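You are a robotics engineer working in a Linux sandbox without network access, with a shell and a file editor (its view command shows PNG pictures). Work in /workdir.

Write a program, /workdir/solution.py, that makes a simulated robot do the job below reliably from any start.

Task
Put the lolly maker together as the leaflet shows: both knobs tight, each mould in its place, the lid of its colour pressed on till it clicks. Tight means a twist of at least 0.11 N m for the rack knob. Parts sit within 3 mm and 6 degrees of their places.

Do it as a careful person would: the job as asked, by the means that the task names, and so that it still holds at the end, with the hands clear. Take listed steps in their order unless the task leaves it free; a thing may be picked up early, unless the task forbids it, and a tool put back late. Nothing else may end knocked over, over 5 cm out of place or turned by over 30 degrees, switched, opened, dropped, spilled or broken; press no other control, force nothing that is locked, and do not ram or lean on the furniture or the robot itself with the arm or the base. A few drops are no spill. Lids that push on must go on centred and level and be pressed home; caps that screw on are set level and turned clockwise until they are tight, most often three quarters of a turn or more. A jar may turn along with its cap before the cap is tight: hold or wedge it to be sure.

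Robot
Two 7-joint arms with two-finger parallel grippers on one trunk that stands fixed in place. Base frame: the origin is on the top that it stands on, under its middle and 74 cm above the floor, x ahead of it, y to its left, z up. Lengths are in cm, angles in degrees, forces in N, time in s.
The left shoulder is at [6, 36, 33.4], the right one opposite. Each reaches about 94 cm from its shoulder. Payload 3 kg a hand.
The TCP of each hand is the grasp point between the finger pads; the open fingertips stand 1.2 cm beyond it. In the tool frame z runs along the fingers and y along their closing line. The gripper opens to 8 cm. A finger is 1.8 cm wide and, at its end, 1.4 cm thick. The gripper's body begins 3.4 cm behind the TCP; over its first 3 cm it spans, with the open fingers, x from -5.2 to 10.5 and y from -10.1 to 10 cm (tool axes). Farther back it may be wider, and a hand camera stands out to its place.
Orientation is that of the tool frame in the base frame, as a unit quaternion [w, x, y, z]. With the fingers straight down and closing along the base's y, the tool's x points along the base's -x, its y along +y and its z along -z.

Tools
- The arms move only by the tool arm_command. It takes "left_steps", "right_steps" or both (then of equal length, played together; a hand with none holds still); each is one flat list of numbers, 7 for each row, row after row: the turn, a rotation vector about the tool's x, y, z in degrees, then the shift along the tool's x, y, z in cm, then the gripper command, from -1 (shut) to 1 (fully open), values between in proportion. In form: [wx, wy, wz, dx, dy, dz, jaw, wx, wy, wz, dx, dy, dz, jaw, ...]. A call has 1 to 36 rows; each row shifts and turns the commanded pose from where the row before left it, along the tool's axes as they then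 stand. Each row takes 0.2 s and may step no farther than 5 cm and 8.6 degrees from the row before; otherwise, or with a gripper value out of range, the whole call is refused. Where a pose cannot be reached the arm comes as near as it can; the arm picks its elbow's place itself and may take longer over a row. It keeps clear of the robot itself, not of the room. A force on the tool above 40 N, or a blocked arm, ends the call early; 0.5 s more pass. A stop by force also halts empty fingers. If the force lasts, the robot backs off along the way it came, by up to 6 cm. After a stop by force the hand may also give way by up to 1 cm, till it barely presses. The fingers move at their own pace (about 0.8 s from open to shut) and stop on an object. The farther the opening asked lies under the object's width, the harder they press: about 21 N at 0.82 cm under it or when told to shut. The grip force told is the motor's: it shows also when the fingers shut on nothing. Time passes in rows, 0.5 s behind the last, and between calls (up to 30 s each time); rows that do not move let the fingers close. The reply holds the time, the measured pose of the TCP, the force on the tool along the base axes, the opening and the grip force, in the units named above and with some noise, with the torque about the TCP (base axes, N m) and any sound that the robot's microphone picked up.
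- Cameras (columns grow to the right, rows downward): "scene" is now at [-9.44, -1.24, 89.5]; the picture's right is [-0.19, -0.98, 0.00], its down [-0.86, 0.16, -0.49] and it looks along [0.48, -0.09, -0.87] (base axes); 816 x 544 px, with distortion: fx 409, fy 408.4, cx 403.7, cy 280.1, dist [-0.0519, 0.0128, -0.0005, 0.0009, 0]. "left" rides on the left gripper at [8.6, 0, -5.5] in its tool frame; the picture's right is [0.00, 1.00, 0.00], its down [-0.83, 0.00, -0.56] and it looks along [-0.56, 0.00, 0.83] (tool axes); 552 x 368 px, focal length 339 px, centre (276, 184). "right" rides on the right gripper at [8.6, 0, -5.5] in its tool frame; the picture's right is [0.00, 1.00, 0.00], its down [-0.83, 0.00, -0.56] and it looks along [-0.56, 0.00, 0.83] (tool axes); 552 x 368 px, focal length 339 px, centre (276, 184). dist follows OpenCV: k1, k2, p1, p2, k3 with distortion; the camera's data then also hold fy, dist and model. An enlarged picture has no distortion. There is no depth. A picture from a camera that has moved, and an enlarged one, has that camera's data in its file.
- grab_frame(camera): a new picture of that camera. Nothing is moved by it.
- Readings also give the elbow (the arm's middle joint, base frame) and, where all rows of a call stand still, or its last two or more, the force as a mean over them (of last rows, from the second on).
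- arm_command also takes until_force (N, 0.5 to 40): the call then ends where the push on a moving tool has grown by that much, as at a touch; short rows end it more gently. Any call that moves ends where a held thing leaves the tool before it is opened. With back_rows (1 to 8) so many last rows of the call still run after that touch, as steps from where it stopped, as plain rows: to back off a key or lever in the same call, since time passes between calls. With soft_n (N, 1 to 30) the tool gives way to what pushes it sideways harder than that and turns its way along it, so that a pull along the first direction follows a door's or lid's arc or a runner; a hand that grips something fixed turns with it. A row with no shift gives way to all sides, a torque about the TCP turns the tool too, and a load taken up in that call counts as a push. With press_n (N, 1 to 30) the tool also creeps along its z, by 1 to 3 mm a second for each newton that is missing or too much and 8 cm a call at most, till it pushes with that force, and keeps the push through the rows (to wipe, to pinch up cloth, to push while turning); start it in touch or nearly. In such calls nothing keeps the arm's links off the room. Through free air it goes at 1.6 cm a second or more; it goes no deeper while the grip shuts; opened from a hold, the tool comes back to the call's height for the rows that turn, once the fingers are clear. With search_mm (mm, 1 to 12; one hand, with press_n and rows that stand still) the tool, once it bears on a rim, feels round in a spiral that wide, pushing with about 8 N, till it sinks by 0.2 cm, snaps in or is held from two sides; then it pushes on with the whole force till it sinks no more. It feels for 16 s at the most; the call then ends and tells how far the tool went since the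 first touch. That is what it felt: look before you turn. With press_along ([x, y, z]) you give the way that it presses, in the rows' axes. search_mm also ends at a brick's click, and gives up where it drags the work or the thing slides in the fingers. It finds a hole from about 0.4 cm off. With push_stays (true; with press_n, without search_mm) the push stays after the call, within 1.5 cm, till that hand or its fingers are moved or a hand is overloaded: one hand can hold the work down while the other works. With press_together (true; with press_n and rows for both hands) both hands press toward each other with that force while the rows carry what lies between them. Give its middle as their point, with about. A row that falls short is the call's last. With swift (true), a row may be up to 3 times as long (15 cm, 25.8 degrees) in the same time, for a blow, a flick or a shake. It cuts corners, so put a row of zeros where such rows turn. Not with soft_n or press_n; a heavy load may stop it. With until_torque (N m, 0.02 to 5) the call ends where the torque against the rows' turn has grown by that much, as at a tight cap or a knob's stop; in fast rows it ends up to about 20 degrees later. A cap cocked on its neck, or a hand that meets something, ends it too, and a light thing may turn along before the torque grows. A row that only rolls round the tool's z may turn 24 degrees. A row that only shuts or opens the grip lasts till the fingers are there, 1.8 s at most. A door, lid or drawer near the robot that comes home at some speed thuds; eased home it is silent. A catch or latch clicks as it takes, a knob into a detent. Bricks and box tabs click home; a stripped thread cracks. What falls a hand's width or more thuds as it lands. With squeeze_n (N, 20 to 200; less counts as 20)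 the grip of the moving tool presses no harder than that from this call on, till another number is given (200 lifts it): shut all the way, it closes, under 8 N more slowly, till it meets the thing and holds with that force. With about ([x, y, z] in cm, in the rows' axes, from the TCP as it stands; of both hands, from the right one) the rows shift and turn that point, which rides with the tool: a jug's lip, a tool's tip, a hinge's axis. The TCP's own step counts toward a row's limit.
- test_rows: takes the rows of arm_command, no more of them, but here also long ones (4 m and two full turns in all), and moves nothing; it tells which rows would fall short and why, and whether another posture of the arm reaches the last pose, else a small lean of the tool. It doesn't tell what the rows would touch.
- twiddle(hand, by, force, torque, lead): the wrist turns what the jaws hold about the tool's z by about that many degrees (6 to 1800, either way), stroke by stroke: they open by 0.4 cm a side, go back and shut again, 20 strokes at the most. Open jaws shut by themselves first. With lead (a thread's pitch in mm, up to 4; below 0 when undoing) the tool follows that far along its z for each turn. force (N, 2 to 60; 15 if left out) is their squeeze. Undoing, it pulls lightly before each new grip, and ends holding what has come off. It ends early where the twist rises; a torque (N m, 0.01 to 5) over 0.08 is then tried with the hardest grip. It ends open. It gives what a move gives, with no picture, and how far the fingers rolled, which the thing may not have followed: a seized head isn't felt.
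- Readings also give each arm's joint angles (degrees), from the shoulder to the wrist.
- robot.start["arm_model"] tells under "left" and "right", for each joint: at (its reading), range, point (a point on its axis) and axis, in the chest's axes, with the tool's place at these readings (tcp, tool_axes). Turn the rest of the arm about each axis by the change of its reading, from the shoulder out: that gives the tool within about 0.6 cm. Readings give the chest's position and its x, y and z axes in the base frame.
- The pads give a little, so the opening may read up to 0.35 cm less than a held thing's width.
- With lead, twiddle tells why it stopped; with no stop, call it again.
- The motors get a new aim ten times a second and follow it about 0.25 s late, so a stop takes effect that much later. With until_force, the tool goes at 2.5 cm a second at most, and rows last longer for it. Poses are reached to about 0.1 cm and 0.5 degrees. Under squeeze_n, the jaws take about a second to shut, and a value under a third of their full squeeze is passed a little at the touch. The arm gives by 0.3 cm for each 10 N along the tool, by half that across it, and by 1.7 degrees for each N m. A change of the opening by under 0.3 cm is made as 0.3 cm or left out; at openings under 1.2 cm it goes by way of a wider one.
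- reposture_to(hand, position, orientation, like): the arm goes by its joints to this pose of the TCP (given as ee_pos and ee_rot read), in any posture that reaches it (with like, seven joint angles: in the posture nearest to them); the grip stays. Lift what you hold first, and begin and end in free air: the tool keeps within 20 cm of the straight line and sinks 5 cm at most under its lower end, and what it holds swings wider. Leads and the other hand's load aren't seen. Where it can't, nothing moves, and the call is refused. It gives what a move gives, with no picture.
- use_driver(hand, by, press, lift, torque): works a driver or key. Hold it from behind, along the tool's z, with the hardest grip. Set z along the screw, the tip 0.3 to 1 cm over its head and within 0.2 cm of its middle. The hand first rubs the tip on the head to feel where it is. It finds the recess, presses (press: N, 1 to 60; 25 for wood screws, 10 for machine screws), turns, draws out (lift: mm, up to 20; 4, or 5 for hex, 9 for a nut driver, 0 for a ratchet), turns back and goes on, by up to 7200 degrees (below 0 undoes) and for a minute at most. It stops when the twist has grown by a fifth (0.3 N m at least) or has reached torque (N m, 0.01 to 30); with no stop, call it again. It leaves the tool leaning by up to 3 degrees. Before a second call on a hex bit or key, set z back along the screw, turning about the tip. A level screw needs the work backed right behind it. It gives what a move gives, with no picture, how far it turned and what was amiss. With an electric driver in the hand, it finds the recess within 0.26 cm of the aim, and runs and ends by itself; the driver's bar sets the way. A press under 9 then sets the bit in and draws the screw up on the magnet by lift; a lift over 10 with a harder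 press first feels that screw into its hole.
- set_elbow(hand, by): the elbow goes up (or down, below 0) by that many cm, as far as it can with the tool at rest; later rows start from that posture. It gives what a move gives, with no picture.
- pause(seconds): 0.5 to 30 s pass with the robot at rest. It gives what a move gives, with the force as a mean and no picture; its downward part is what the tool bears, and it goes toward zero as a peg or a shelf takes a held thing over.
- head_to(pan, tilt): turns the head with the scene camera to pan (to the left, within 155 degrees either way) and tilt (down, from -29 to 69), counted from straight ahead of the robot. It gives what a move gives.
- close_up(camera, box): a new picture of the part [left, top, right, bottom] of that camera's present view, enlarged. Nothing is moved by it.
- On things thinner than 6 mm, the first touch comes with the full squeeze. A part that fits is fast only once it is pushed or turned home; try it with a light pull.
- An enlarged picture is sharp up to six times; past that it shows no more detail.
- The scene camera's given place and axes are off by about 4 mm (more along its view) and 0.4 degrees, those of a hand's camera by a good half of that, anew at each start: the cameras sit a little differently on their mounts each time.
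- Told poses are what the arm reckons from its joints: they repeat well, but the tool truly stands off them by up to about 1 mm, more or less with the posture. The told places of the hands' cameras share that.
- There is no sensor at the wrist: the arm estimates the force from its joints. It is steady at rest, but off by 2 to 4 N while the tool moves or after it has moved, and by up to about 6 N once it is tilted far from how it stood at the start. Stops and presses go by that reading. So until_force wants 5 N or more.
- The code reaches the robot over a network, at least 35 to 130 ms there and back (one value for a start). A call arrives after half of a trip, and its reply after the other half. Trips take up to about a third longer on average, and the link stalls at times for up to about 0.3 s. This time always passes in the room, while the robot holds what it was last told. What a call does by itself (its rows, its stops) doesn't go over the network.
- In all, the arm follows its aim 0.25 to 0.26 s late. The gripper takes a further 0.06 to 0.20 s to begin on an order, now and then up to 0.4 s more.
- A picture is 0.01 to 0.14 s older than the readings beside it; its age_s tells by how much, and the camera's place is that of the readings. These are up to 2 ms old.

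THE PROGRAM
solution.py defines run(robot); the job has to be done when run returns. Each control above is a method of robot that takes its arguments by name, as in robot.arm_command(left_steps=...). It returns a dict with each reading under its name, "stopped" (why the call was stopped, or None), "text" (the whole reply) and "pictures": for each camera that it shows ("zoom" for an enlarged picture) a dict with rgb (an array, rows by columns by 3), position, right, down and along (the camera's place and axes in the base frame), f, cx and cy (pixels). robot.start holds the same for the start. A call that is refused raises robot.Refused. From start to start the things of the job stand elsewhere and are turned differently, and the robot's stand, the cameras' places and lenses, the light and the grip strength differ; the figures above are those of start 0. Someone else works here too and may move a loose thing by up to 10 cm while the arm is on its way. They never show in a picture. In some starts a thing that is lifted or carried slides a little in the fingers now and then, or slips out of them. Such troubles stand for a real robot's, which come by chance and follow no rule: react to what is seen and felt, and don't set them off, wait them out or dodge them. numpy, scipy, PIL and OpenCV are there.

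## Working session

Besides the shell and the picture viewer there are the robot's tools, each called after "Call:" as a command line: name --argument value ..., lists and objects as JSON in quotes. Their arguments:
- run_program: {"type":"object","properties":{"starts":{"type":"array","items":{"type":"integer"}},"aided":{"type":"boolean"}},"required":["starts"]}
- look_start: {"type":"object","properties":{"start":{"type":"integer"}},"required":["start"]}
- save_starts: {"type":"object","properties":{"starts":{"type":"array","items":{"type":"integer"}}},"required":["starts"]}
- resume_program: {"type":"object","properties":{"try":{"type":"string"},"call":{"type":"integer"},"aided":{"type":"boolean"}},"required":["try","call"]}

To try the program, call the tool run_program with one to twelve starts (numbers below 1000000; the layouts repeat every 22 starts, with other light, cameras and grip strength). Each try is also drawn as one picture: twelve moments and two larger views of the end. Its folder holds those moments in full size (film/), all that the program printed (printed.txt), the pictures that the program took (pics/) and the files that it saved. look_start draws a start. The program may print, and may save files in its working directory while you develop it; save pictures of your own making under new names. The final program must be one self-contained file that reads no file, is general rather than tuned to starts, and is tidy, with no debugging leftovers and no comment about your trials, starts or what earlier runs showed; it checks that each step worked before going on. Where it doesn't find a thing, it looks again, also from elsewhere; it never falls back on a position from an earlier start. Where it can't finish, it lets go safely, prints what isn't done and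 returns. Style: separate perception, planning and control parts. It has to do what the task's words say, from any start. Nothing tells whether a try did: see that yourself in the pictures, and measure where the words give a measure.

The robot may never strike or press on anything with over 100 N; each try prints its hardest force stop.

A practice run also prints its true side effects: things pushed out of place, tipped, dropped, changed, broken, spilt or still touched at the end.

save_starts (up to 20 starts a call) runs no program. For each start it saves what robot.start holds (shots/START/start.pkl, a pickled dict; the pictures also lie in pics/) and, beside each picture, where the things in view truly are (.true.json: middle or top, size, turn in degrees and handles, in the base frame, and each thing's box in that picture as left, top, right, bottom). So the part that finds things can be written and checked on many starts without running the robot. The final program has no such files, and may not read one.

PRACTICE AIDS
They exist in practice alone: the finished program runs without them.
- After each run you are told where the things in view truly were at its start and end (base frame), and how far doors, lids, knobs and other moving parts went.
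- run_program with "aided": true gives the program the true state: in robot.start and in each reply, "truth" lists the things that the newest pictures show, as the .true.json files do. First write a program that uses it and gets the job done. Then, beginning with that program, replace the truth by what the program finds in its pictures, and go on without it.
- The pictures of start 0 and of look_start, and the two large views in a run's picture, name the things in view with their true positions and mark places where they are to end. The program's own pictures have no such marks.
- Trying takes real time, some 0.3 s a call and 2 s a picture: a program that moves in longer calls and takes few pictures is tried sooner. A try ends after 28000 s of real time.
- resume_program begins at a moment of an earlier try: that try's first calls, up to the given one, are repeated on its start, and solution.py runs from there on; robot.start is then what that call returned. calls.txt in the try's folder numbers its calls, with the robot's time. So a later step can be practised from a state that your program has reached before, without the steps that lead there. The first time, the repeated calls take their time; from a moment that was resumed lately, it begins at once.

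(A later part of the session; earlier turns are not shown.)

```bash
cd /workdir && cat src/12_search.py src/15_world.py
```

```text
# ======================================================================
# Perception: finding the things
# ======================================================================

PART_COLOURS = (*COLOURS, "blue")


class Table:
    """The table's outline: the rectangle round the green that the scene camera sees."""

    def __init__(self, view):
        green = cv2.morphologyEx((view.maps["table"] > 0.6) * view.open, cv2.MORPH_OPEN, np.ones((5, 5), np.uint8))
        _, labels, stats, _ = cv2.connectedComponentsWithStats(green)
        areas = stats[:, cv2.CC_STAT_AREA] * (np.arange(len(stats)) > 0)
        rows, columns = np.nonzero(areas[labels] > 0.1 * areas.max())
        if not len(rows):
            raise Trouble("the table does not show")
        points = view.on_level(np.column_stack([columns, rows]), 0)[:, :2]
        self.corners = cv2.convexHull(cv2.boxPoints(cv2.minAreaRect(points.astype(np.float32))))[:, 0].astype(float)
        edges = np.roll(self.corners, -1, 0) - self.corners
        self.normals = unit(np.stack([edges[:, 1], -edges[:, 0]], 1))

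    def room(self, points):
        """How far inside the outline each point lies."""
        return ((self.corners * self.normals).sum(1) - np.asarray(points)[..., :2] @ self.normals.T).min(-1)

    def grid(self, spacing, margin):
        ticks = [np.arange(low, high, spacing) for low, high in zip(self.corners.min(0), self.corners.max(0))]
        points = np.stack(np.meshgrid(*ticks, [0.0]), -1).reshape(-1, 3)
        return points[self.room(points) > margin]


def coloured_places(view, table, known):
    """The places on the table where the view shows a part's colour that no known thing accounts for."""
    coloured = (sum(view.maps[colour] for colour in PART_COLOURS) > 0.6) * unaccounted(view, known)
    rows, columns = np.nonzero(cv2.erode(coloured, np.ones((3, 3), np.uint8)))
    points = view.on_level(np.column_stack([columns, rows]), 3.0)
    points = np.unique(np.rint(points[table.room(points) > -1] / 3), axis=0) * 3
    return points * (1, 1, 0)


def unseen_places(views, table, standing):
    """The free places on the table of which none of the views gives a near look."""
    places = table.grid(5, 1) + Z
    places = places[(distance_to(solids_of(standing), places + Z) > 0.5) & (places[:, 0] > 0)]
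    for view in views:
        if len(places):
            near = np.array([view.scale(place) > 7 for place in places]) & view.shows(view.project(places))
            places = places[~near | hidden_by(solids_of(standing), places, view.pose.p)]
    return places * (1, 1, 0)


def spots_covering(points, radius):
    """A few spots such that every point is within the radius of one."""
    spots = []
    while len(points):
        near = norm(points[:, None] - points) < radius
        best = near[near.sum(1).argmax()]
        spots.append(points[best].mean(0))
        points = points[~best]
    return spots


def unaccounted(view, known):
    return view.open * (1 - cv2.dilate(view.silhouette(solids_of(known)), np.ones((5, 5), np.uint8)))


def evidence(view, material, known=()):
    """Per pixel, the evidence for and against a material; what may merely hide it counts as neither."""
    covers = {*PART_COLOURS, "wood" if material in PART_COLOURS else material} - {material}
    found = view.maps[material]
    against = np.clip(1 - found - 0.85 * sum(view.maps[name] for name in covers), 0, 1)
    return np.dstack([found, against]) * unaccounted(view, known)[..., None]


class Area:
    """A grid of cells over part of the table, on which the views' evidence is added up."""

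    def __init__(self, corners, cell):
        self.low, self.cell = np.min(corners, 0)[:2], cell
        self.size = tuple(int(n) + 1 for n in np.ptp(corners, axis=0)[:2] / cell)

    def votes(self, views, images, z):
        total = 0
        for view, image in zip(views, images):
            lens = np.array([[view.f, 0, view.middle[0] - 0.5], [0, view.f, view.middle[1] - 0.5], [0, 0, 1]])
            plane = np.transpose([self.cell * X, self.cell * Y, vec(*self.low, z) - view.pose.p])
            total = total + cv2.warpPerspective(image, lens @ view.pose.R.T @ plane, self.size,
                                                flags=cv2.INTER_LINEAR | cv2.WARP_INVERSE_MAP)
        return total[..., 0], total[..., 1]

    def place(self, row, column):
        return self.low + self.cell * np.stack([column, row], -1)


def level_template(boxes, z, holes=(), band=99.0):
    """Points at one height inside the boxes (no deeper than band), and points just outside them."""
    points = np.stack(np.meshgrid(*[np.arange(-16.1, 16.1, 0.5)] * 2, [z]), -1).reshape(-1, 3)
    gap = distance_to([Box(Pose(box.pose.p * (1, 1, 0)), (*box.half[:2], 99)) for box in boxes], points)
    gap = np.max([gap, -band - gap, *(BORE - norm(points[:, :2] - hole) for hole in holes)], 0)
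    return points[gap < -0.1], points[(gap > 0.3) & (gap < 1.3)]


def leaflet_template():
    def grid(xs, ys):
        return np.array([(x, y, 0.0) for x in xs for y in ys])
    across, beside, heights = range(-20, 21, 2), (-23.5, -22.5, 22.5, 23.5), (3, 12, 21, 28.5)
    return (np.vstack([LEAFLET_FACE(grid(across, heights)), grid(across, (1, 9, 17.5))]),
            np.vstack([LEAFLET_FACE(grid(across, [31.5])), LEAFLET_FACE(grid(beside, heights)),
                       grid(across, (-1.5, 20.5)), grid(beside, (1, 9, 17.5))]))


# For each large thing: its material, its template, and the angle after which it looks the same.
RIM = level_template(SOLIDS["tray"], TRAY_TOP, band=TRAY_RIM)
TEMPLATES = {"stand": ("white", level_template(SOLIDS["stand"][:1], PLATE_TOP), 180),
             "rack": ("blue", level_template(SOLIDS["rack"][:2], RACK_THICK, SEATS), 180),
             "tray": ("wood", RIM, 180),
             "holders": ("wood", [np.vstack(p) for p in zip(RIM, level_template(SOLIDS["holders"], HOLDER_TOP))], 360),
             "leaflet": ("grey", leaflet_template(), 360)}
ATTACHED = {"holders": [Thing("tray", "wood", HOME)]}


def views_of(point, views, most=6):
    """The views that show a point best."""
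    showing = [view for view in views if view.shows(view.project(point[None]))[0]]
    return sorted(showing, key=lambda view: -view.scale(point))[:most]


def find_large(kind, views, table, known=(), heights=(0.0,)):
    """The best fit of a large thing, from the places where its template matches best; or None."""
    material, (inside, outside), period = TEMPLATES[kind]
    area = Area(table.corners, 1.0 if kind == "leaflet" else 0.5)
    images = [evidence(view, material, known) for view in views]
    points = np.vstack([inside, outside])
    weights = np.repeat([0.5 / len(inside), -0.5 / len(outside)], [len(inside), len(outside)])
    half = int(norm(points[:, :2]).max() / area.cell) + 1
    places = area.place(*np.indices(area.size[::-1]))
    on_table, peaks = table.room(places) > 0, []
    for height in heights:
        levels = {z: area.votes(views, images, z + height) for z in np.unique(points[:, 2])}
        for yaw in np.arange(0, period, 3):
            cells = np.rint(points @ turn(Z, yaw).T / area.cell).astype(int) + half
            score = 0
            for z, (yes, no) in levels.items():
                kernel, here = np.zeros((2 * half + 1,) * 2, np.float32), points[:, 2] == z
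                np.add.at(kernel, (cells[here, 1], cells[here, 0]), weights[here])
                score = score + cv2.filter2D((yes - no) / (yes + no + 0.5), -1, kernel, borderType=cv2.BORDER_CONSTANT)
            peak = np.unravel_index((score * on_table).argmax(), score.shape)
            peaks.append((score[peak], flat_pose(*places[peak], height, yaw)))
    fits, least = [], max(0.2, 0.7 * max(score for score, _ in peaks))
    while peaks and len(fits) < 4:
        score, pose = max(peaks, key=lambda peak: peak[0])
        if score < least:
            break
        peaks = [(s, p) for s, p in peaks if norm(p.p - pose.p) > 5 or abs((p.yaw - pose.yaw + 45) % period - 45) > 15]
        found = fit(Thing(kind, material, pose), views_of(pose.p, views), LEVEL if kind == "rack" else RESTING,
                    (1.2, 0.8, 0.5, 0.3, 0.2), solids_of(known), ATTACHED.get(kind, ()))
        fits.append((score + found.support, found))
        log("  large", kind, pose.p, pose.yaw, score, "->", found.thing.pose.p, found.thing.pose.yaw, found.support, found.seen)  #DEV
    return max(fits, key=lambda entry: entry[0])[1] if fits else None


def rings(*radii_and_heights):
    return np.vstack([circle(radius, z, 6 if radius else 1) for radius, z in radii_and_heights])


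# For each small part: points inside it, points just outside it, and the tilts at which to look for it.
PROBES = {"mould": (rings((0.9, 0.5), (1.1, 3.3), (1.3, 6.1)),
                    rings((2.3, 1.0), (2.6, 5.6), (0, -1.0), (0, 7.6)), (0, 25, 55, 78, 90, 180)),
          "lid": (rings((1.6, 0.2), *((0, z) for z in (3, 2.2, 1.4, 0.2, -1, -1.8, -2.6, -3.4, -4.2))),
                  rings((2.0, 2.6), (1.8, -3.0), (3.0, 0.2), (0, 4.6), (0, -6.0)), (0, 15, 45, 70, 85, 100, 115, 130, 155)),
          "knob": (rings((0.9, 0.35), (0.9, 1.15)), rings((2.1, 0.75), (0, -0.9), (0, 2.4)), (0, 30, 60, 90))}


def guesses(kind, volume, area, anchors, count):
    """The poses of a part that agree best with the voted volume, all different."""
    inside, outside, tilts = PROBES[kind]
    points = np.vstack([inside, outside]) - (0, 0, MIDDLE[kind] * (kind != "lid"))
    weights = np.repeat([1 / len(inside), -0.35 / len(outside)], [len(inside), len(outside)])
    axes = np.array([direction(heading, tilt) for tilt in tilts for heading in range(0, 360, 20 if tilt % 180 else 360)])
    offsets = np.rint([points @ swing(Z, axis).T / area.cell for axis in axes]).astype(int)[..., ::-1]
    pad = np.abs(offsets).max()
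    padded = np.pad(volume, pad, constant_values=-1)
    strides = np.array(padded.strides) // padded.itemsize
    starts = (anchors + pad) @ strides
    scores = np.array([padded.ravel()[starts[:, None] + offset @ strides] @ weights for offset in offsets])
    places = np.column_stack([area.place(anchors[:, 1], anchors[:, 2]), (anchors[:, 0] + 0.5) * area.cell])
    found = []
    for _ in range(count):
        a, k = np.unravel_index(scores.argmax(), scores.shape)
        if scores[a, k] < 0.2:
            break
        found.append(axis_pose(places[k] - axes[a] * MIDDLE[kind] * (kind != "lid"), axes[a]))
        scores[np.ix_(angle_between(axes, axes[a]) < 40, norm(places - places[k]) < 2.2)] = -9
    return found


def is_possible(part, others):
    """Whether a part could be there: above the table, and inside nothing but a hole made for it."""
    inside = PROBES[part.kind][0]
    lowest = {"lid": 0.0, "mould": 5.0}.get(part.kind, -9) if part.pose.tilt < 25 else -9
    return (part.pose(inside)[:, 2].min() > -0.2
            and distance_to(solids_of(others), part.pose(inside[inside[:, 2] > lowest])).min() > -0.3)


def refine(part, views, around, freedom=FREE):
    """Fits a part; it is taken to stand upright, on the table or a tray, if that fits about as well."""
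    found = fit(part, views, freedom, around=around)
    part = found.thing
    if part.kind == "knob" and part.pose.tilt > 90:
        part = part.at(axis_pose(part.pose((0, 0, KNOB_HEIGHT)), -part.pose.axis))
    if part.pose.tilt < (90 if part.kind == "knob" else 10):
        foot = part.centre - MIDDLE.get(part.kind, 0) * Z
        floor = min((0.0, TRAY_TOP), key=lambda level: abs(level - foot[2]))
        rests = abs(floor - foot[2]) < 0.5
        upright = part.at(flat_pose(*foot[:2], floor if rests else foot[2], part.pose.yaw))
        upright = fit(upright, views, RESTING if rests else LEVEL, (0.5, 0.3, 0.2, 0.12), around)
        if upright.support > found.support - 0.06:
            found, part = upright, upright.thing
    return Fit(replace(part, views=tuple(views)), found.support, found.seen)


def explained(part, views, images):
    """How much fresh colour (square cm, summed over the views) the part accounts for, and what share of it that is."""
    gain = size = 0.0
    for view, image in zip(views, images):
        if view.shows(view.project(part.centre[None]))[0]:
            yes, no = image[view.silhouette(part.solids) > 0].sum(0) / view.scale(part.centre) ** 2
            gain, size = gain + yes - 1.5 * no, size + yes + no + 1.0
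    return gain, gain / max(size, 1e-6)


def is_gone(thing, views):
    """Whether the views show clearly that a thing is not where it was."""
    return explained(thing, views, [evidence(view, thing.colour) for view in views])[1] < -0.25


def propose(colour, views, images, area, table):
    """Guesses at the parts of one colour, a few for each lump in the voted volume."""
    yes, no = np.swapaxes([area.votes(views, images, z) for z in np.arange(0.25, 11, 0.5)], 0, 1)
    volume = np.maximum((yes - 2.5 * no) / (yes + no + 0.7), -1)
    solid = (volume > 0.2) & (yes > 1.2) & (table.room(area.place(*np.indices(yes.shape[1:]))) > -3)
    labels, count = ndimage.label(solid, np.ones((3, 3, 3)))
    weights = ndimage.sum(yes, labels, range(1, count + 1))
    lumps = [np.argwhere(labels == k + 1) for k in np.argsort(-weights)[:8] if weights[k] > 15]
    return [Thing(kind, colour, pose) for lump in lumps for kind in (("knob",) if colour == "blue" else ("mould", "lid"))
            for pose in guesses(kind, volume, area, lump[::len(lump) // 1500 + 1], 4)]


def find_parts(views, table, known, remembered=()):
    """The moulds, lids and knobs on the table, apart from the known things.

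    Remembered parts that the views show well compete with fresh guesses; the others stay unless they are gone.
    """
    area = Area(table.corners, 0.5)
    remembered = [part for part in remembered if not is_gone(part, views)]
    found = [part for part in remembered if sum(view.scale(part.centre) > 9 for view in views_of(part.centre, views)) < 2]
    for colour in PART_COLOURS:
        own = [part for part in remembered if part.colour == colour and part not in found]
        tried, fits = [], []

        def fresh_evidence():
            same = [thing for thing in (*known, *found) if thing.colour == colour or thing.kind == "leaflet"]
            return [evidence(view, colour, same) for view in views]

        images = fresh_evidence()
        for _ in range(3):
            before = len(found)
            for guess in own + propose(colour, views, images, area, table):
                if not any(guess.kind == old.kind and norm(guess.centre - old.centre) < 0.6
                           and angle_between(guess.pose.axis, old.pose.axis) < 10 for old in tried):
                    tried.append(guess)
                    fits.append(refine(guess, views_of(guess.centre, views, 5), solids_of([*known, *found])))
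            while True:
                rated = [(*explained(f.thing, views, images), f) for f in fits
                         if f.support > 0.3 and is_possible(f.thing, [*known, *found])]
                rated = [(gain * (0.5 + f.support), f) for gain, share, f in rated if gain > 6 and share > 0.4]
                fits = [f for _, f in rated]
                if not rated:
                    break
                found.append(max(rated, key=lambda entry: entry[0])[1].thing)
                if _VERB[0]: _g, _f = max(rated, key=lambda entry: entry[0]); log("  part", _f.thing, _f.thing.centre, "tilt", _f.thing.pose.tilt, "gain", _g, "share", explained(_f.thing, views, images)[1], "sup", _f.support, len(tried))  #DEV
                images = fresh_evidence()
            if len(found) == before:
                break
        for part in own:
            if is_possible(part, found):
                found.append(part)
    return found


PLAN_PANEL = (5.5, 21.0, 0.0, 9.0)


def read_plan(view, leaflet):
    """The colour for each seat, from the leaflet's drawing of the finished maker from above; or None."""
    left, right, bottom, top = PLAN_PANEL
    step = 0.05
    panel = np.stack(np.meshgrid(np.arange(left, right, step), np.arange(bottom, top, step), [0.0]), -1)[:, :, 0]
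    uv = view.project((leaflet.pose @ LEAFLET_FACE)(panel))
    discs = []
    for colour in COLOURS:
        patch = ndimage.binary_fill_holes((sample(view.maps[colour], uv) > 0.5) & view.shows(uv))
        patch = cv2.morphologyEx(patch.astype(np.uint8), cv2.MORPH_OPEN, np.ones((9, 9), np.uint8))
        _, _, stats, middles = cv2.connectedComponentsWithStats(patch)
        discs += [(*(middle * step), colour) for stat, middle in zip(stats[1:], middles[1:])
                  if 1.4 < stat[cv2.CC_STAT_AREA] * step ** 2 < 5.0 and stat[2:4].max() * step < 2.7]
    discs.sort(key=lambda disc: -disc[1])
    rows = [sorted(discs[:3]), sorted(discs[3:])]
    if len(discs) != len(SEATS) or any(np.ptp([disc[1] for disc in row]) > 1.0 for row in rows):
        return None
    return [disc[2] for row in rows for disc in row]


def stripe_side(stand, views):
    """+1 or -1 for the side of the stand, along its y, that bears the blue stripe; 0 if neither shows it."""
    blue = {}
    for side in (-1, 1):
        band = stand.pose(np.array([(x, 5.85 * side, z) for x in np.arange(-4, 4.1, 0.5) for z in (0.3, 0.4, 0.5)]))
        facing = [view for view in views if unit(stand.pose.local(view.pose.p) - (0, 5.8 * side, 0))[1] * side > 0.2]
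        blue[side] = max([(sample(view.maps["blue"], view.project(band)[None]) * view.shows(view.project(band))).mean()
                          for view in facing], default=0.0)
    side = max(blue, key=blue.get)
    log("  stripe", blue)  #DEV
    return side if blue[side] > 0.15 + 2 * blue[-side] else 0


class World:
    """What is known, at present, about the things on the table."""

    def __init__(self):
        self.table = self.stand = self.leaflet = None
        self.fixtures = []    # the trays and the holders
        self.loose = []       # the rack and the parts that wait their turn
        self.mounted = []     # what has been put on the stand, in the stand's frame
        self.held = {}        # what each hand holds, in its tool frame
        self.ceiling = LEAFLET_FACE((0, LEAFLET_SIZE[1], 0))[2] + 0.8    # the arms travel above this height

    def on_stand(self, thing):
        return thing.at(self.stand.pose @ thing.pose)

    @property
    def standing(self):
        """Everything but the loose and the held things."""
        return [thing for thing in (self.leaflet, self.stand) if thing] + self.fixtures + [*map(self.on_stand, self.mounted)]

    def others(self, thing=None):
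        return [other for other in self.standing + self.loose if other is not thing]

    def in_hand(self, hand, tool):
        return self.held[hand].at(tool @ self.held[hand].pose)

    def is_on_stand(self, thing):
        return bool((np.abs(self.stand.pose.local(thing.centre))[:2] < SOLIDS["stand"][0].half[:2] + 1).all())

    def seated(self, kind, seat):
        return next((thing for thing in self.mounted if thing.kind == kind and norm(thing.pose.p - seat.p) < 2), None)

    def count(self, kind, colour=None):
        return sum(thing.kind == kind and colour in (None, thing.colour)
                   for thing in (*self.loose, *self.mounted, *self.held.values()))
```

```bash
cd /workdir && cat src/20_kin.py src/25_grips.py
```

```text
# ======================================================================
# Planning: kinematics, clearance and paths
# ======================================================================

class Chain:
    """Kinematics and outline of one arm, on batches of joint angles."""

    EASY = vec(0, 0, 0, 115, 0, 65, -20)

    def __init__(self, model, chest):
        self.at = vec(*model["at"])
        self.low, self.high = np.array(model["range"], float).T
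        self.axes = unit(np.array(model["axis"], float))
        self.points = np.array(model["point"], float) + chest
        self.tool = Pose(vec(*model["tcp"]) + chest, Rotation.from_matrix(np.transpose(model["tool_axes"])).as_matrix())
        self.cross = np.array([np.cross(np.eye(3), a) for a in self.axes])
        self.shoulder = self.points[0]
        self.link, self.centres, self.radii = map(np.array, zip(*self._outline()))

    def _outline(self):
        """Balls that cover the arm, as (link, centre, radius)."""
        p, a = self.points, self.axes
        forearm = a[4] * np.sign(a[4] @ (p[4] - p[3]))
        below_elbow = p[4] - forearm * ((p[4] - p[3]) @ forearm)
        runs = [(0, p[0] * (1, 1, 0) + 5 * Z, p[0] - 12 * Z, 4, 7.5),
                (1, p[1] - 6 * a[1], p[1] + 6 * a[1], 3, 7.0),
                (2, p[1] + 0.3 * (p[2] - p[1]), p[2] + 0.2 * (p[1] - p[2]), 4, 6.8),
                (3, p[3] - 5.5 * a[3], p[3] + 5.5 * a[3], 3, 6.5),
                (4, below_elbow + 3 * forearm, below_elbow + 17 * forearm, 4, 6.5),
                (5, p[4] - 15 * forearm + 4 * a[5], p[4] + 7 * a[5], 4, 5.5),
                (5, p[4] - 15 * forearm, p[4], 3, 5.3),
                (6, self.tool((0, 0, -23)), self.tool((0, 0, -15)), 3, 5.0),
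                (7, self.tool((0, -7, -9.5)), self.tool((0, 7, -9.5)), 4, 4.0),
                (7, self.tool((0, -8.3, -5.3)), self.tool((0, 8.3, -5.3)), 6, 2.9),
                (7, self.tool((-3.8, 0, -6.3)), self.tool((8.9, 0, -6.8)), 2, 2.5),
                (7, self.tool((0, -4.8, -0.7)), self.tool((0, 4.8, -0.7)), 5, 2.1)]
        return [(link, centre, radius) for link, start, end, count, radius in runs
                for centre in np.linspace(start, end, count)]

    def _motions(self, q):
        """How each link has moved from the model's posture: rotations and shifts."""
        angle = np.radians(np.atleast_2d(q) - self.at)[:, :, None, None]
        own = np.eye(3) + np.sin(angle) * self.cross + (1 - np.cos(angle)) * (self.cross @ self.cross)
        rots, shifts = [np.broadcast_to(np.eye(3), own[:, 0].shape)], [np.zeros((len(own), 3))]
        for i in range(7):
            rots.append(rots[i] @ own[:, i])
            shifts.append(shifts[i] + (rots[i] - rots[i + 1]) @ self.points[i])
        return np.stack(rots, 1), np.stack(shifts, 1)

    def tools(self, q):
        rots, shifts = self._motions(q)
        return rots[:, 7] @ self.tool.p + shifts[:, 7], rots[:, 7] @ self.tool.R

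    def pose(self, q):
        p, rot = self.tools(q)
        return Pose(p[0], rot[0])

    def balls(self, q):
        rots, shifts = self._motions(q)
        return np.einsum("nbij,bj->nbi", rots[:, self.link], self.centres) + shifts[:, self.link]

    def margin(self, q):
        """Degrees to the nearest joint limit, or to the stretched elbow."""
        return np.minimum(np.minimum(q - self.low, self.high - q).min(-1), q[..., 3] - 30)

    def solve(self, p, rot, q, rounds=40, relax=0.25):
        """Inverse kinematics from the seeds q; spare freedom goes into staying off the limits."""
        q = np.array(q, float)
        low, high = self.low + 1.5, self.high - 1.5
        low[3] = 31.0
        for k in range(rounds + 1):
            rots, shifts = self._motions(q)
            tcp = rots[:, 7] @ self.tool.p + shifts[:, 7]
            twist = Rotation.from_matrix(rot @ np.swapaxes(rots[:, 7] @ self.tool.R, 1, 2)).as_rotvec()
            error = np.hstack([(p - tcp) / 30, twist])
            if k == rounds:
                return q, (norm(error[:, :3]) < 0.002) & (norm(twist) < 0.005)
            axes = np.einsum("njab,jb->nja", rots[:, :7], self.axes)
            points = np.einsum("njab,jb->nja", rots[:, :7], self.points) + shifts[:, :7]
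            jac = np.concatenate([np.cross(axes, tcp[:, None] - points) / 30, axes], 2)
            room = np.minimum(q - low, high - q)
            give = np.clip(room / 6, 0.15, 1)[:, :, None]
            push = (np.exp((low - q) / 12) - np.exp((q - high) / 12)) + np.radians(self.EASY - q) * 0.08
            push *= relax * (k < rounds - 6)
            wanted = error - np.einsum("nja,nj->na", jac, push)
            normal = np.swapaxes(jac, 1, 2) @ (give * jac) + 4e-4 * np.eye(6)
            step = (give * jac @ np.linalg.solve(normal, wanted[..., None]))[..., 0] + push
            step /= np.maximum(1, np.abs(step).max(1, keepdims=True) / 0.45)
            q = np.clip(q + np.degrees(step), low, high)

    def shifted(self, q, by):
        """The postures that carry on from q when the tool is shifted, and whether they do."""
        p, rot = self.tools(q)
        after, solved = self.solve(p + by, rot, np.atleast_2d(q), rounds=16, relax=0.03)
        return after, solved & (np.abs(after - q).max(1) < 60)

    def seeds(self, p, rot, now):
        """Starting postures for the inverse kinematics, several for each tool pose."""
        wrist = p - 20.7 * rot[:, :, 2] - self.shoulder
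        bearing = np.degrees(np.arctan2(wrist[:, 1], wrist[:, 0])) * self.axes[0][2]
        seeds = [np.tile(now, (len(p), 1))]
        for roll, swung in ((-160, 0), (-45, 0), (70, 0), (-45, 70), (-45, -70)):
            seed = np.tile(vec(0, abs(swung) / 2, swung, 115 + abs(swung) / 2, -swung / 2, 65, roll), (len(p), 1))
            seed[:, 0] = bearing - swung
            seeds.append(seed)
        return np.stack(seeds, 1)


MAST = [Cone(axis_pose((0, 0, 0), Z), 0, 6.0, 8, 6.0), Cone(axis_pose((0, 0, 0), unit(vec(-0.15, 0, 1))), 0, 5.0, 95, 5.0)]


class Space:
    """What one arm has to keep clear of while the other one stands still."""

    def __init__(self, chain, solids, ceiling, other_chain, other_q, load=None):
        self.chain, self.solids, self.ceiling = chain, list(solids) + MAST, ceiling
        self.other, self.other_arm = other_chain.balls(other_q)[0], other_chain.link < 7
        self.other_radii = other_chain.radii + 3.0 * (other_chain.link < 5)
        self.load = np.zeros((0, 4)) if load is None else balls_round(load)

    def rooms(self, q, travelling=True):
        """For each posture, the least room (cm) round the arm and its height over the ceiling.

        When the arm is not travelling, the gripper and its load are left to a finer check.
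        """
        chain, link = self.chain, self.chain.link
        balls, radii, arm, hand = chain.balls(q), chain.radii, (link >= 2) & (link < 7), link == 7
        shunned = self.other_arm | travelling
        robot = np.min([self._apart(balls[:, link >= 5], radii[link >= 5], balls[:, link <= 2], radii[link <= 2]) + 1.5,
                        self._apart(balls[:, arm], radii[arm], self.other[None], self.other_radii),
                        self._apart(balls[:, hand], radii[hand], self.other[None, shunned], self.other_radii[shunned])], 0)
        balls, radii = balls[:, arm | (hand & travelling)], radii[arm | (hand & travelling)]
        if travelling:
            p, rot = chain.tools(q)
            balls = np.concatenate([balls, p[:, None] + self.load[:, :3] @ np.swapaxes(rot, 1, 2)], 1)
            radii = np.concatenate([radii, self.load[:, 3]])
        room, height = (distance_to(self.solids, balls, 14) - radii).min(1), (balls[..., 2] - radii).min(1)
        return np.array([np.min([room, robot, height], 0), height - self.ceiling * travelling])

    @staticmethod
    def _apart(a, a_radii, b, b_radii):
        square = (a * a).sum(-1)[:, :, None] + (b * b).sum(-1)[:, None] - 2 * a @ np.swapaxes(b, 1, 2)
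        return (np.sqrt(np.maximum(square, 0)) - a_radii[:, None] - b_radii).min((1, 2))

    def postures(self, poses, now, travelling=True):
        """Postures for the tool poses: for each, the index of its pose, its joint angles and its cost."""
        chain = self.chain
        p, rot = np.array([pose.p for pose in poses]), np.array([pose.R for pose in poses])
        seeds = chain.seeds(p, rot, now)
        index = np.repeat(np.arange(len(poses)), seeds.shape[1])
        q, solved = chain.solve(p[index], rot[index], seeds.reshape(-1, 7))
        _, distinct = np.unique(np.column_stack([index, np.rint(q / 25)])[solved], axis=0, return_index=True)
        index, q = index[solved][distinct], q[solved][distinct]
        cost = self.cost(q, now, travelling) if len(q) else np.zeros(0)
        usable = np.isfinite(cost)
        return index[usable], q[usable], cost[usable]

    def cost(self, q, now, travelling=True):
        room, margin = self.rooms(q, travelling).min(0), self.chain.margin(q)
        cost = (12 / (margin + 1) + 3 / np.maximum(room, 0.1) + np.abs(q - now) @ vec(1, 1, 1, 1, 1, 1, 0.6) / 400
                + np.maximum(np.abs(q[:, [2, 4]]) - 60, 0).sum(1) / 100
                + np.maximum(q[:, 0] + q[:, 2] * np.cos(np.radians(q[:, 1])) - 30, 0) / 35)
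        return np.where((room > 1.0) & (margin > 2.5), cost, np.inf)

    def path(self, start, goal, wanted=2.5):
        """Waypoints from one posture to another, or None."""
        ends = self.rooms(np.array([start, goal])).T - 0.2

        def is_free(a, b):
            steps = np.linspace(a, b, int(np.abs(b - a).max() / 2.5) + 2)
            eased = [end[:, None] + np.abs(steps - q).max(1) / 12 for end, q in zip(ends, (start, goal))]
            return (self.rooms(steps) >= np.minimum(wanted, np.minimum(*eased))).all()

        if len(self.load):
            route = self._straight(start, goal, is_free)
            if route:
                return route[1:]
        route = [start, goal] if is_free(start, goal) else self._straight(start, goal, is_free)
        route = route or self._explore(start, goal, is_free)
        if route is None:
            return None
        short = [route[0]]
        while len(route) > 1:
            route = route[max(k for k in range(1, len(route)) if k == 1 or is_free(route[0], route[k])):]
            short.append(route[0])
        return short[1:]

    def _straight(self, start, goal, is_free):
        """Tries to take the tool along the straight line, then along ever higher arches."""
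        ends = self.chain.tools(np.array([start, goal]))[0]
        count = int(norm(ends[1] - ends[0]) / 20 + np.abs(goal - start)[:6].max() / 70) + 1
        for rise in (0, 2, 5, 9, 14, 22):
            postures, places = np.linspace(start, goal, count + 1), np.linspace(*ends, count + 1)
            vias, _ = self.chain.shifted(postures, places + rise * Z - self.chain.tools(postures)[0])
            for route in ([start, *vias[1:-1], goal], [start, *vias, goal]):
                if all(is_free(a, b) for a, b in itertools.pairwise(route)):
                    return route
        return None

    def _explore(self, start, goal, is_free):
        """Grows a tree of free moves from both ends until they meet."""
        random = np.random.default_rng(0)
        low = np.maximum(np.minimum(start, goal) - 45, self.chain.low + 4)
        high = np.minimum(np.maximum(start, goal) + 45, self.chain.high - 4)
        trees = [[[start]], [[goal]]]
        for k in range(800):
            grown, waiting = trees[k % 2], trees[1 - k % 2]
            aim = random.uniform(low, high)
            branch = min(grown, key=lambda b: norm(b[-1] - aim))
            new = branch[-1] + unit(aim - branch[-1]) * min(45, norm(aim - branch[-1]))
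            if is_free(branch[-1], new):
                grown.append(branch + [new])
                facing = min(waiting, key=lambda b: norm(b[-1] - new))
                if is_free(new, facing[-1]):
                    return (grown[-1] + facing[::-1])[::1 if k % 2 == 0 else -1]
        return None


def balls_round(thing):
    """Balls (x, y, z, radius) that cover a held thing."""
    if thing.kind == "rack":
        balls = [(x, y, 0.4, 1.4) for x in np.linspace(-7.5, 7.5, 7) for y in np.linspace(-4.5, 4.5, 5)]
        balls += [(*stud, 0.4, 1.5) for stud in STUDS]
    else:
        balls = [(0, 0, z, radius) for z, radius in {"mould": ((1, 1.7), (3.3, 1.8), (5.6, 2.0)), "knob": ((0.75, 1.5),),
                                                     "lid": ((-4.2, 0.8), (-2.5, 0.8), (0.2, 2.1), (2.6, 1.1))}[thing.kind]]
    balls = np.array(balls, float)
    return np.column_stack([thing.pose(balls[:, :3]), balls[:, 3]])


def viewing(target, heading, elevation, distance):
    """The tool pose at which the hand's camera looks down on the target from that distance."""
    rot = pointing_down(heading, elevation - 90 + CAMERA_PITCH)
    return Pose(target - direction(heading, 90 + elevation) * distance - rot @ CAMERA_AT, rot)


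def viewpoints(target, distance, earlier, solids):
    """Tool poses for a look at the target, and a cost for each: clear lines unlike the earlier ones are cheap."""
    ways = [(heading, elevation) for heading in range(0, 360, 30) for elevation in (48, 60, 72, 86)]
    poses = [viewing(target, heading, elevation, distance) for heading, elevation in ways]
    costs = []
    for pose, (_, elevation) in zip(poses, ways):
        eye = pose(CAMERA_AT)
        apart = min([angle_between(eye - target, view.pose.p - target) for view in earlier], default=90)
        costs.append(abs(elevation - 64) / 15 + max(50 - apart, 0) / 8
                     + 8 * hidden_by(solids, target + circle(0.8, 0.5, 4), eye).mean())
    return poses, np.array(costs)


# ======================================================================
# Planning: grips and ways to them
# ======================================================================

# What a grip is good for: putting the thing in its place, passing it to the other hand, or only moving it.
PLACE, PASS, MOVE = "place", "pass", "move"
DETOUR = {PLACE: 2.0, PASS: 6.0, MOVE: 14.0}


@dataclass(eq=False)
class Grip:
    """A way to hold a thing."""
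    use: str
    tool: Pose      # in the thing's frame
    width: float
    gap: float      # the opening on the way there
    cost: float
    lean: float = 0.0


def grips_across(use, site, width, leans, spares, backs=(0.0,), cost=0.0):
    """Grips that close across a thing's axis, at the height site(lean), from all round."""
    return [Grip(use, Pose((0, 0, site(lean)), pointing_down(roll, lean)) @ Pose((0, 0, -back)), width, width + spare,
                 cost + abs(lean) / 14 * (use == PLACE) + (spares[0] - spare) + 2.5 * back, lean)
            for lean in sorted({*leans, *(-lean for lean in leans)})
            for roll in range(0, 360, 15) for spare in spares for back in backs]


def tips_at(height):
    """The site at which the lowest corner of a leaning finger comes down to the height."""
    return lambda lean: height + FINGERTIP * np.cos(np.radians(lean)) + 0.9 * abs(np.sin(np.radians(lean)))


def grips_along(radius, z, width, gap, skews):
    """Grips that close along a thing's axis, for a thing that lies in a narrow place."""
    return [Grip(MOVE, Pose(direction(roll) * radius + z * Z, turn(Z, roll) @ turn(Y, -90) @ turn(Z, side) @ turn(X, skew)),
                 width, gap, 1.0 + abs(skew) / 20)
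            for roll in range(0, 360, 15) for side in (-90, 90) for skew in skews]


SIDEWAYS = (85, 100, 115, 130, 145, 160, 180)
GRIPS = {
    "rack": [Grip(PLACE, Pose((x, y, 0.9), pointing_down(yaw, lean)), 2.68, 4.2, abs(lean) / 7 + (yaw * y < 0), lean)
             for x in (-2.8, 2.8) for y in (-2.9, 2.9) for yaw in (-90, 90) for lean in (0, -10, 10, -20, 20)],
    "knob": grips_across(PLACE, tips_at(0.25), 2.62, (0, 8, 16, 26, 36, 48), (2.2, 1.2), (0.0, 0.3)),
    "mould": [*grips_across(PLACE, tips_at(4.25), 3.35, (0, 10, 20, 32), (2.0, 1.1)),
              *grips_across(PLACE, lambda lean: 5.6, 3.35, (45, 58), (2.0, 1.1), (0.0, 0.3), 4.0),
              *grips_across(PASS, lambda lean: 1.7, 2.8, SIDEWAYS, (2.2, 1.2), (0.1, 0.45)),
              *grips_across(MOVE, lambda lean: 4.0, 3.1, (45, 58, 72, 85), (2.2, 1.2), (0.0, 0.4)),
              *grips_along(1.45, MOULD_HEIGHT / 2, MOULD_HEIGHT, 8.0, (0,))],
    "lid": [*grips_across(PLACE, tips_at(0.95), 1.45, (0, 10, 20, 32), (2.2, 1.2)),
            *grips_across(PASS, lambda lean: -3.2, 0.5, SIDEWAYS, (2.4, 1.4)),
            *grips_across(PASS, lambda lean: -4.2, 0.5, SIDEWAYS, (2.4, 1.4), (0.0, 0.5), 1.0),
            *grips_across(PASS, lambda lean: -2.3, 0.5, SIDEWAYS[:4], (2.4, 1.4), (0.0, 0.6), 1.0),
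            *grips_across(PASS, lambda lean: -0.15, 4.2, SIDEWAYS[:3], (1.6, 1.0), cost=4.0),
            *grips_across(MOVE, lambda lean: 2.4, 1.45, (45, 60, 75, 90, 105), (2.0, 1.0), (0.0, 0.5)),
            *grips_along(2.2, -0.1, 1.0, 3.0, (0, -12, 12, -24, 24))],
}
FINGER_POINTS = np.vstack([box.surface(0.7) for box in finger_boxes(1e-3)])
BODY_POINTS = np.vstack([box.surface(1.3) for box in HAND_BODY])
HAND_POINTS = np.vstack([FINGER_POINTS, BODY_POINTS[BODY_POINTS[:, 2] > -9]])
HAND_SIDES = np.outer(np.sign(HAND_POINTS[:, 1]) * (np.arange(len(HAND_POINTS)) < len(FINGER_POINTS)), Y)


def squeeze_cost(tools, gaps, way, solids, floors):
    """What it costs that the open hand passes near things on its way to each pose; infinite if it would touch."""
    points = np.array([tool(HAND_POINTS + gap / 2 * HAND_SIDES) for tool, gap in zip(tools, gaps)])
    room = np.where(np.minimum(distance_to(floors, points, 0.5), points[..., 2]).min(1) > 0.08, 1.0, 0.0)
    for back in (0, 0.7, 1.5, 2.5, 4, 6):
        alive = np.flatnonzero(room > 0.15)
        if len(alive):
            room[alive] = np.minimum(room[alive], distance_to(solids, points[alive] + back * way, 1.0).min(1))
    return np.where(room > 0.15, 1.2 / np.maximum(room, 0.1) - 1.2, np.inf)


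@dataclass
class Reach:
    """How one hand gets to a pose: it travels to the posture q and goes straight on from there."""
    hand: str
    index: int
    tool: Pose
    gap: float
    way: np.ndarray
    q: np.ndarray
    cost: float
    grip: Grip = None


def cheapest(choices):
    return min((choice for choice in choices if choice), key=lambda choice: choice.cost, default=None)


class Planner:
    """Chooses grips, and poses for putting things down and for passing them from hand to hand."""

    def __init__(self, motion):
        self.motion, self.world, self.arms = motion, motion.world, motion.arms

    def reach(self, hand, tools, gaps, costs, things, way=Z, load=None, other_q=None, extra=None):
        """The cheapest way for a hand to any of the tool poses, or None.

        The hand comes against the direction way, with the load if there is one. The other arm is
        parked, or stands at other_q; extra(index) gives any further cost of a pose.
        """
        floors = [thing for thing in things if thing.kind == "tray" or (thing.kind == "rack" and thing.fast)]
        solids, floors = solids_of(thing for thing in things if thing not in floors), solids_of(floors)
        if other_q is not None:
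            other = other_hand(hand)
            solids += hand_boxes(self.arms.chains[other].pose(other_q), self.arms.gap(other))
        space = self.motion.space(hand, Motion.PARKED if other_q is None else other_q, load)
        costs = np.array(costs, float)
        for batch in np.array_split(np.arange(len(tools)), len(tools) // 200 + 1) if len(tools) else ():
            costs[batch] += squeeze_cost([tools[k] for k in batch], np.take(gaps, batch), way, solids, floors)
        order, best = [k for k in np.argsort(costs, kind="stable") if np.isfinite(costs[k])], None
        while order and not (best and best.cost < costs[order[0]] + 2.5):
            batch, order = order[:40], order[40:]
            index, q, effort = space.postures([tools[k] for k in batch], self.arms.joints(hand), travelling=False)
            if not len(q):
                continue
            index, (hover, cramp) = np.take(batch, index), self._hover(space, q, way)
            for cost, k, q in sorted(zip(costs[index] + effort + cramp, index, hover), key=lambda entry: entry[0]):
                if cost >= (best.cost if best else np.inf):
                    break
                best = cheapest([best, Reach(hand, k, tools[k], gaps[k], way, q, cost + (extra(k) if extra else 0.0))])
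        return best

    @staticmethod
    def _hover(space, q, way):
        """Backs each posture away until the arm has room to travel, or as far as it can; and what that costs."""
        hover, cost = q.copy(), np.full(len(q), np.inf)
        lack, follows = np.full(len(q), 5.0), np.ones(len(q), bool)
        for _ in range(7):
            q, solved = space.chain.shifted(q, np.minimum(lack, 5)[:, None] * way)
            (room, height), margin = space.rooms(q), space.chain.margin(q)
            follows &= solved
            lack = np.maximum(2.5 - np.minimum(room, height), 0)
            now = np.where(follows & (room > 1.2) & (margin > 2.5), lack + 8 / (margin + 1), np.inf)
            hover[now < cost], cost = q[now < cost], np.minimum(now, cost)
            if (lack * follows).max() < 0.3:
                break
        return hover, cost

    def pick(self, thing, seat=None, shunned=(), ignored=None):
        """The way to the best grip on a loose thing that is to go to the seat, or just elsewhere; or None."""
        frame = thing.pose if thing.kind == "rack" else axis_pose(thing.pose.p, thing.pose.axis)
        grips = [grip for grip in GRIPS[thing.kind] if (frame.R @ grip.tool.axis)[2] < -0.62]
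        tools = [frame @ grip.tool for grip in grips]
        costs = [grip.cost + DETOUR[grip.use] + (grip.use != PLACE) * angle_between(tool.axis, -Z) / 15
                 + 4 * abs(tool.R[2, 1]) + 3 * sum(norm(tool.R - old.R).max() < 0.4 for old in shunned)
                 for grip, tool in zip(grips, tools)]
        things = [other for other in self.world.others(thing) if other is not ignored] + [thing] * (thing.kind != "rack")
        placings = {}

        def placing_cost(hand, grip):
            if grip.use != PLACE or not grip.lean or seat is None:
                return 0.0
            key = hand, grip if thing.kind == "rack" else grip.lean
            if key not in placings:
                placings[key] = self.place(hand, thing.at(grip.tool.inverse()), seat, grip.width, without=thing)
            return min(placings[key].cost - DETOUR[PLACE] if placings[key] else np.inf, DETOUR[MOVE])

        def along(way):
            skin = thing.pose(SKIN[thing.kind])
            room = distance_to(solids_of(self.world.others(thing)), skin + np.arange(9)[:, None, None] * way, 0.3).min(1)
            cost = 8 * (room.min() < room[0] - 0.3) + 2 * (way[2] < 1) * max(9 - self.world.table.room(thing.centre + 12 * way), 3)
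            return cheapest(self.reach(hand, tools, [grip.gap for grip in grips], np.add(costs, cost), things, way,
                                       extra=lambda k, hand=hand: placing_cost(hand, grips[k])) for hand in HANDS)

        best = along(Z) or cheapest(along(direction(heading, 35)) for heading in range(0, 360, 60))
        return best and replace(best, grip=grips[best.index])

    def place(self, hand, held, seat, width, without=None):
        """The way to bring a held thing to its seat on the stand, turned as suits the hand; or None."""
        rolls = (0, 180) if held.kind == "rack" else range(0, 360, 10)
        spares = (1.5,) if held.kind == "rack" else (1.4, 0.8)
        choices = [(self.world.stand.pose @ seat @ flat_pose(0, 0, 0, roll) @ held.pose.inverse(), width + spare,
                    spares[0] - spare) for roll in rolls for spare in spares]
        return self.reach(hand, *zip(*choices), self.world.others(without), load=held)

    def set_down(self, hand, held, width):
        """The way to put a held thing on a free part of the table, upright if the grip allows it; or None."""
        world = self.world
        spots = world.table.grid(4, 9)
        spots = spots[distance_to(solids_of(world.others()), spots + 0.4 * Z, 20) > norm(SKIN[held.kind]).max() + 1.5]
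        spots = spots[np.argsort(norm(spots - world.stand.pose.p))][:36:3]
        upright = swing(held.pose.axis, -Z)
        choices = []
        for (k, spot), yaw, stands in itertools.product(enumerate(spots), range(0, 360, 45), (True, False)):
            rot = pointing_down(yaw) @ upright if stands else pointing_down(yaw)
            lowest = min((held.pose(SKIN[held.kind]) @ rot[2]).min(), (FINGER_POINTS @ rot[2]).min() - 0.2)
            if rot[2, 2] < -0.5:
                choices.append((Pose(spot - lowest * Z, rot), width + 1.5, 0.2 * k + 4 * (stands == (held.kind == "lid"))))
        return self.reach(hand, *zip(*choices), world.others(), load=held) if choices else None

    def take_over(self, giver, giver_q):
        """The way for the other hand to take what the giver holds, or None."""
        held = self.world.held[giver]
        thing = held.at(self.arms.chains[giver].pose(giver_q) @ held.pose)
        grips = [grip for grip in GRIPS[thing.kind] if grip.use == PLACE and not grip.lean]
        best = self.reach(other_hand(giver), [thing.pose @ grip.tool for grip in grips], [grip.gap for grip in grips],
                          [grip.cost for grip in grips], self.world.others() + [thing], thing.pose.axis, other_q=giver_q)
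        return best and replace(best, grip=grips[best.index])

    def meeting(self, giver):
        """The posture in which the giver offers its thing to the other hand, or None."""
        world, chains, held = self.world, self.arms.chains, self.world.held[giver]
        across = unit(chains[other_hand(giver)].shoulder - chains[giver].shoulder)
        middle = (chains["left"].shoulder + chains["right"].shoulder) / 2 * (1, 1, 0)
        tools, costs = [], []
        for ahead, aside, height, yaw, pitch in itertools.product((38, 46), (-5, 5), (7, 11, 16), range(0, 360, 30),
                                                                  (0, -20, 20, -40, 40, -60, 60, -80, 80)):
            rot = pointing_down(yaw, pitch)
            axis, place = rot @ held.pose.axis, middle + vec(ahead, aside, world.ceiling + height)
            if axis[2] > -0.1 and axis @ across > 0.6 * norm(axis[:2]):
                tools.append(Pose(place - rot @ held.centre, rot))
                costs.append(height / 5 + (abs(pitch) / 60) ** 2 + (angle_between(axis, Z) / 60) ** 2 - axis @ across
                             + max(12 - world.table.room(place), 0) / 4)
        if not tools:
            return None
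        order, offers = np.argsort(costs)[:160], []
        for cost, q in self.motion.choices(giver, [tools[k] for k in order], np.take(costs, order))[:30]:
            found = len(offers) < 5 and self.take_over(giver, q)
            if found:
                offers.append((cost + found.cost, q))
        return min(offers, key=lambda offer: offer[0])[1] if offers else None

    def at_stand(self, hand, at, yaws, gap, other_q=None):
        """The way for an empty hand, fingers down, to a point of the stand."""
        tools = [self.world.stand.pose @ Pose(at, pointing_down(yaw)) for yaw in yaws]
        return self.reach(hand, tools, [gap] * len(tools), [0.0] * len(tools), self.world.others(), other_q=other_q)
```

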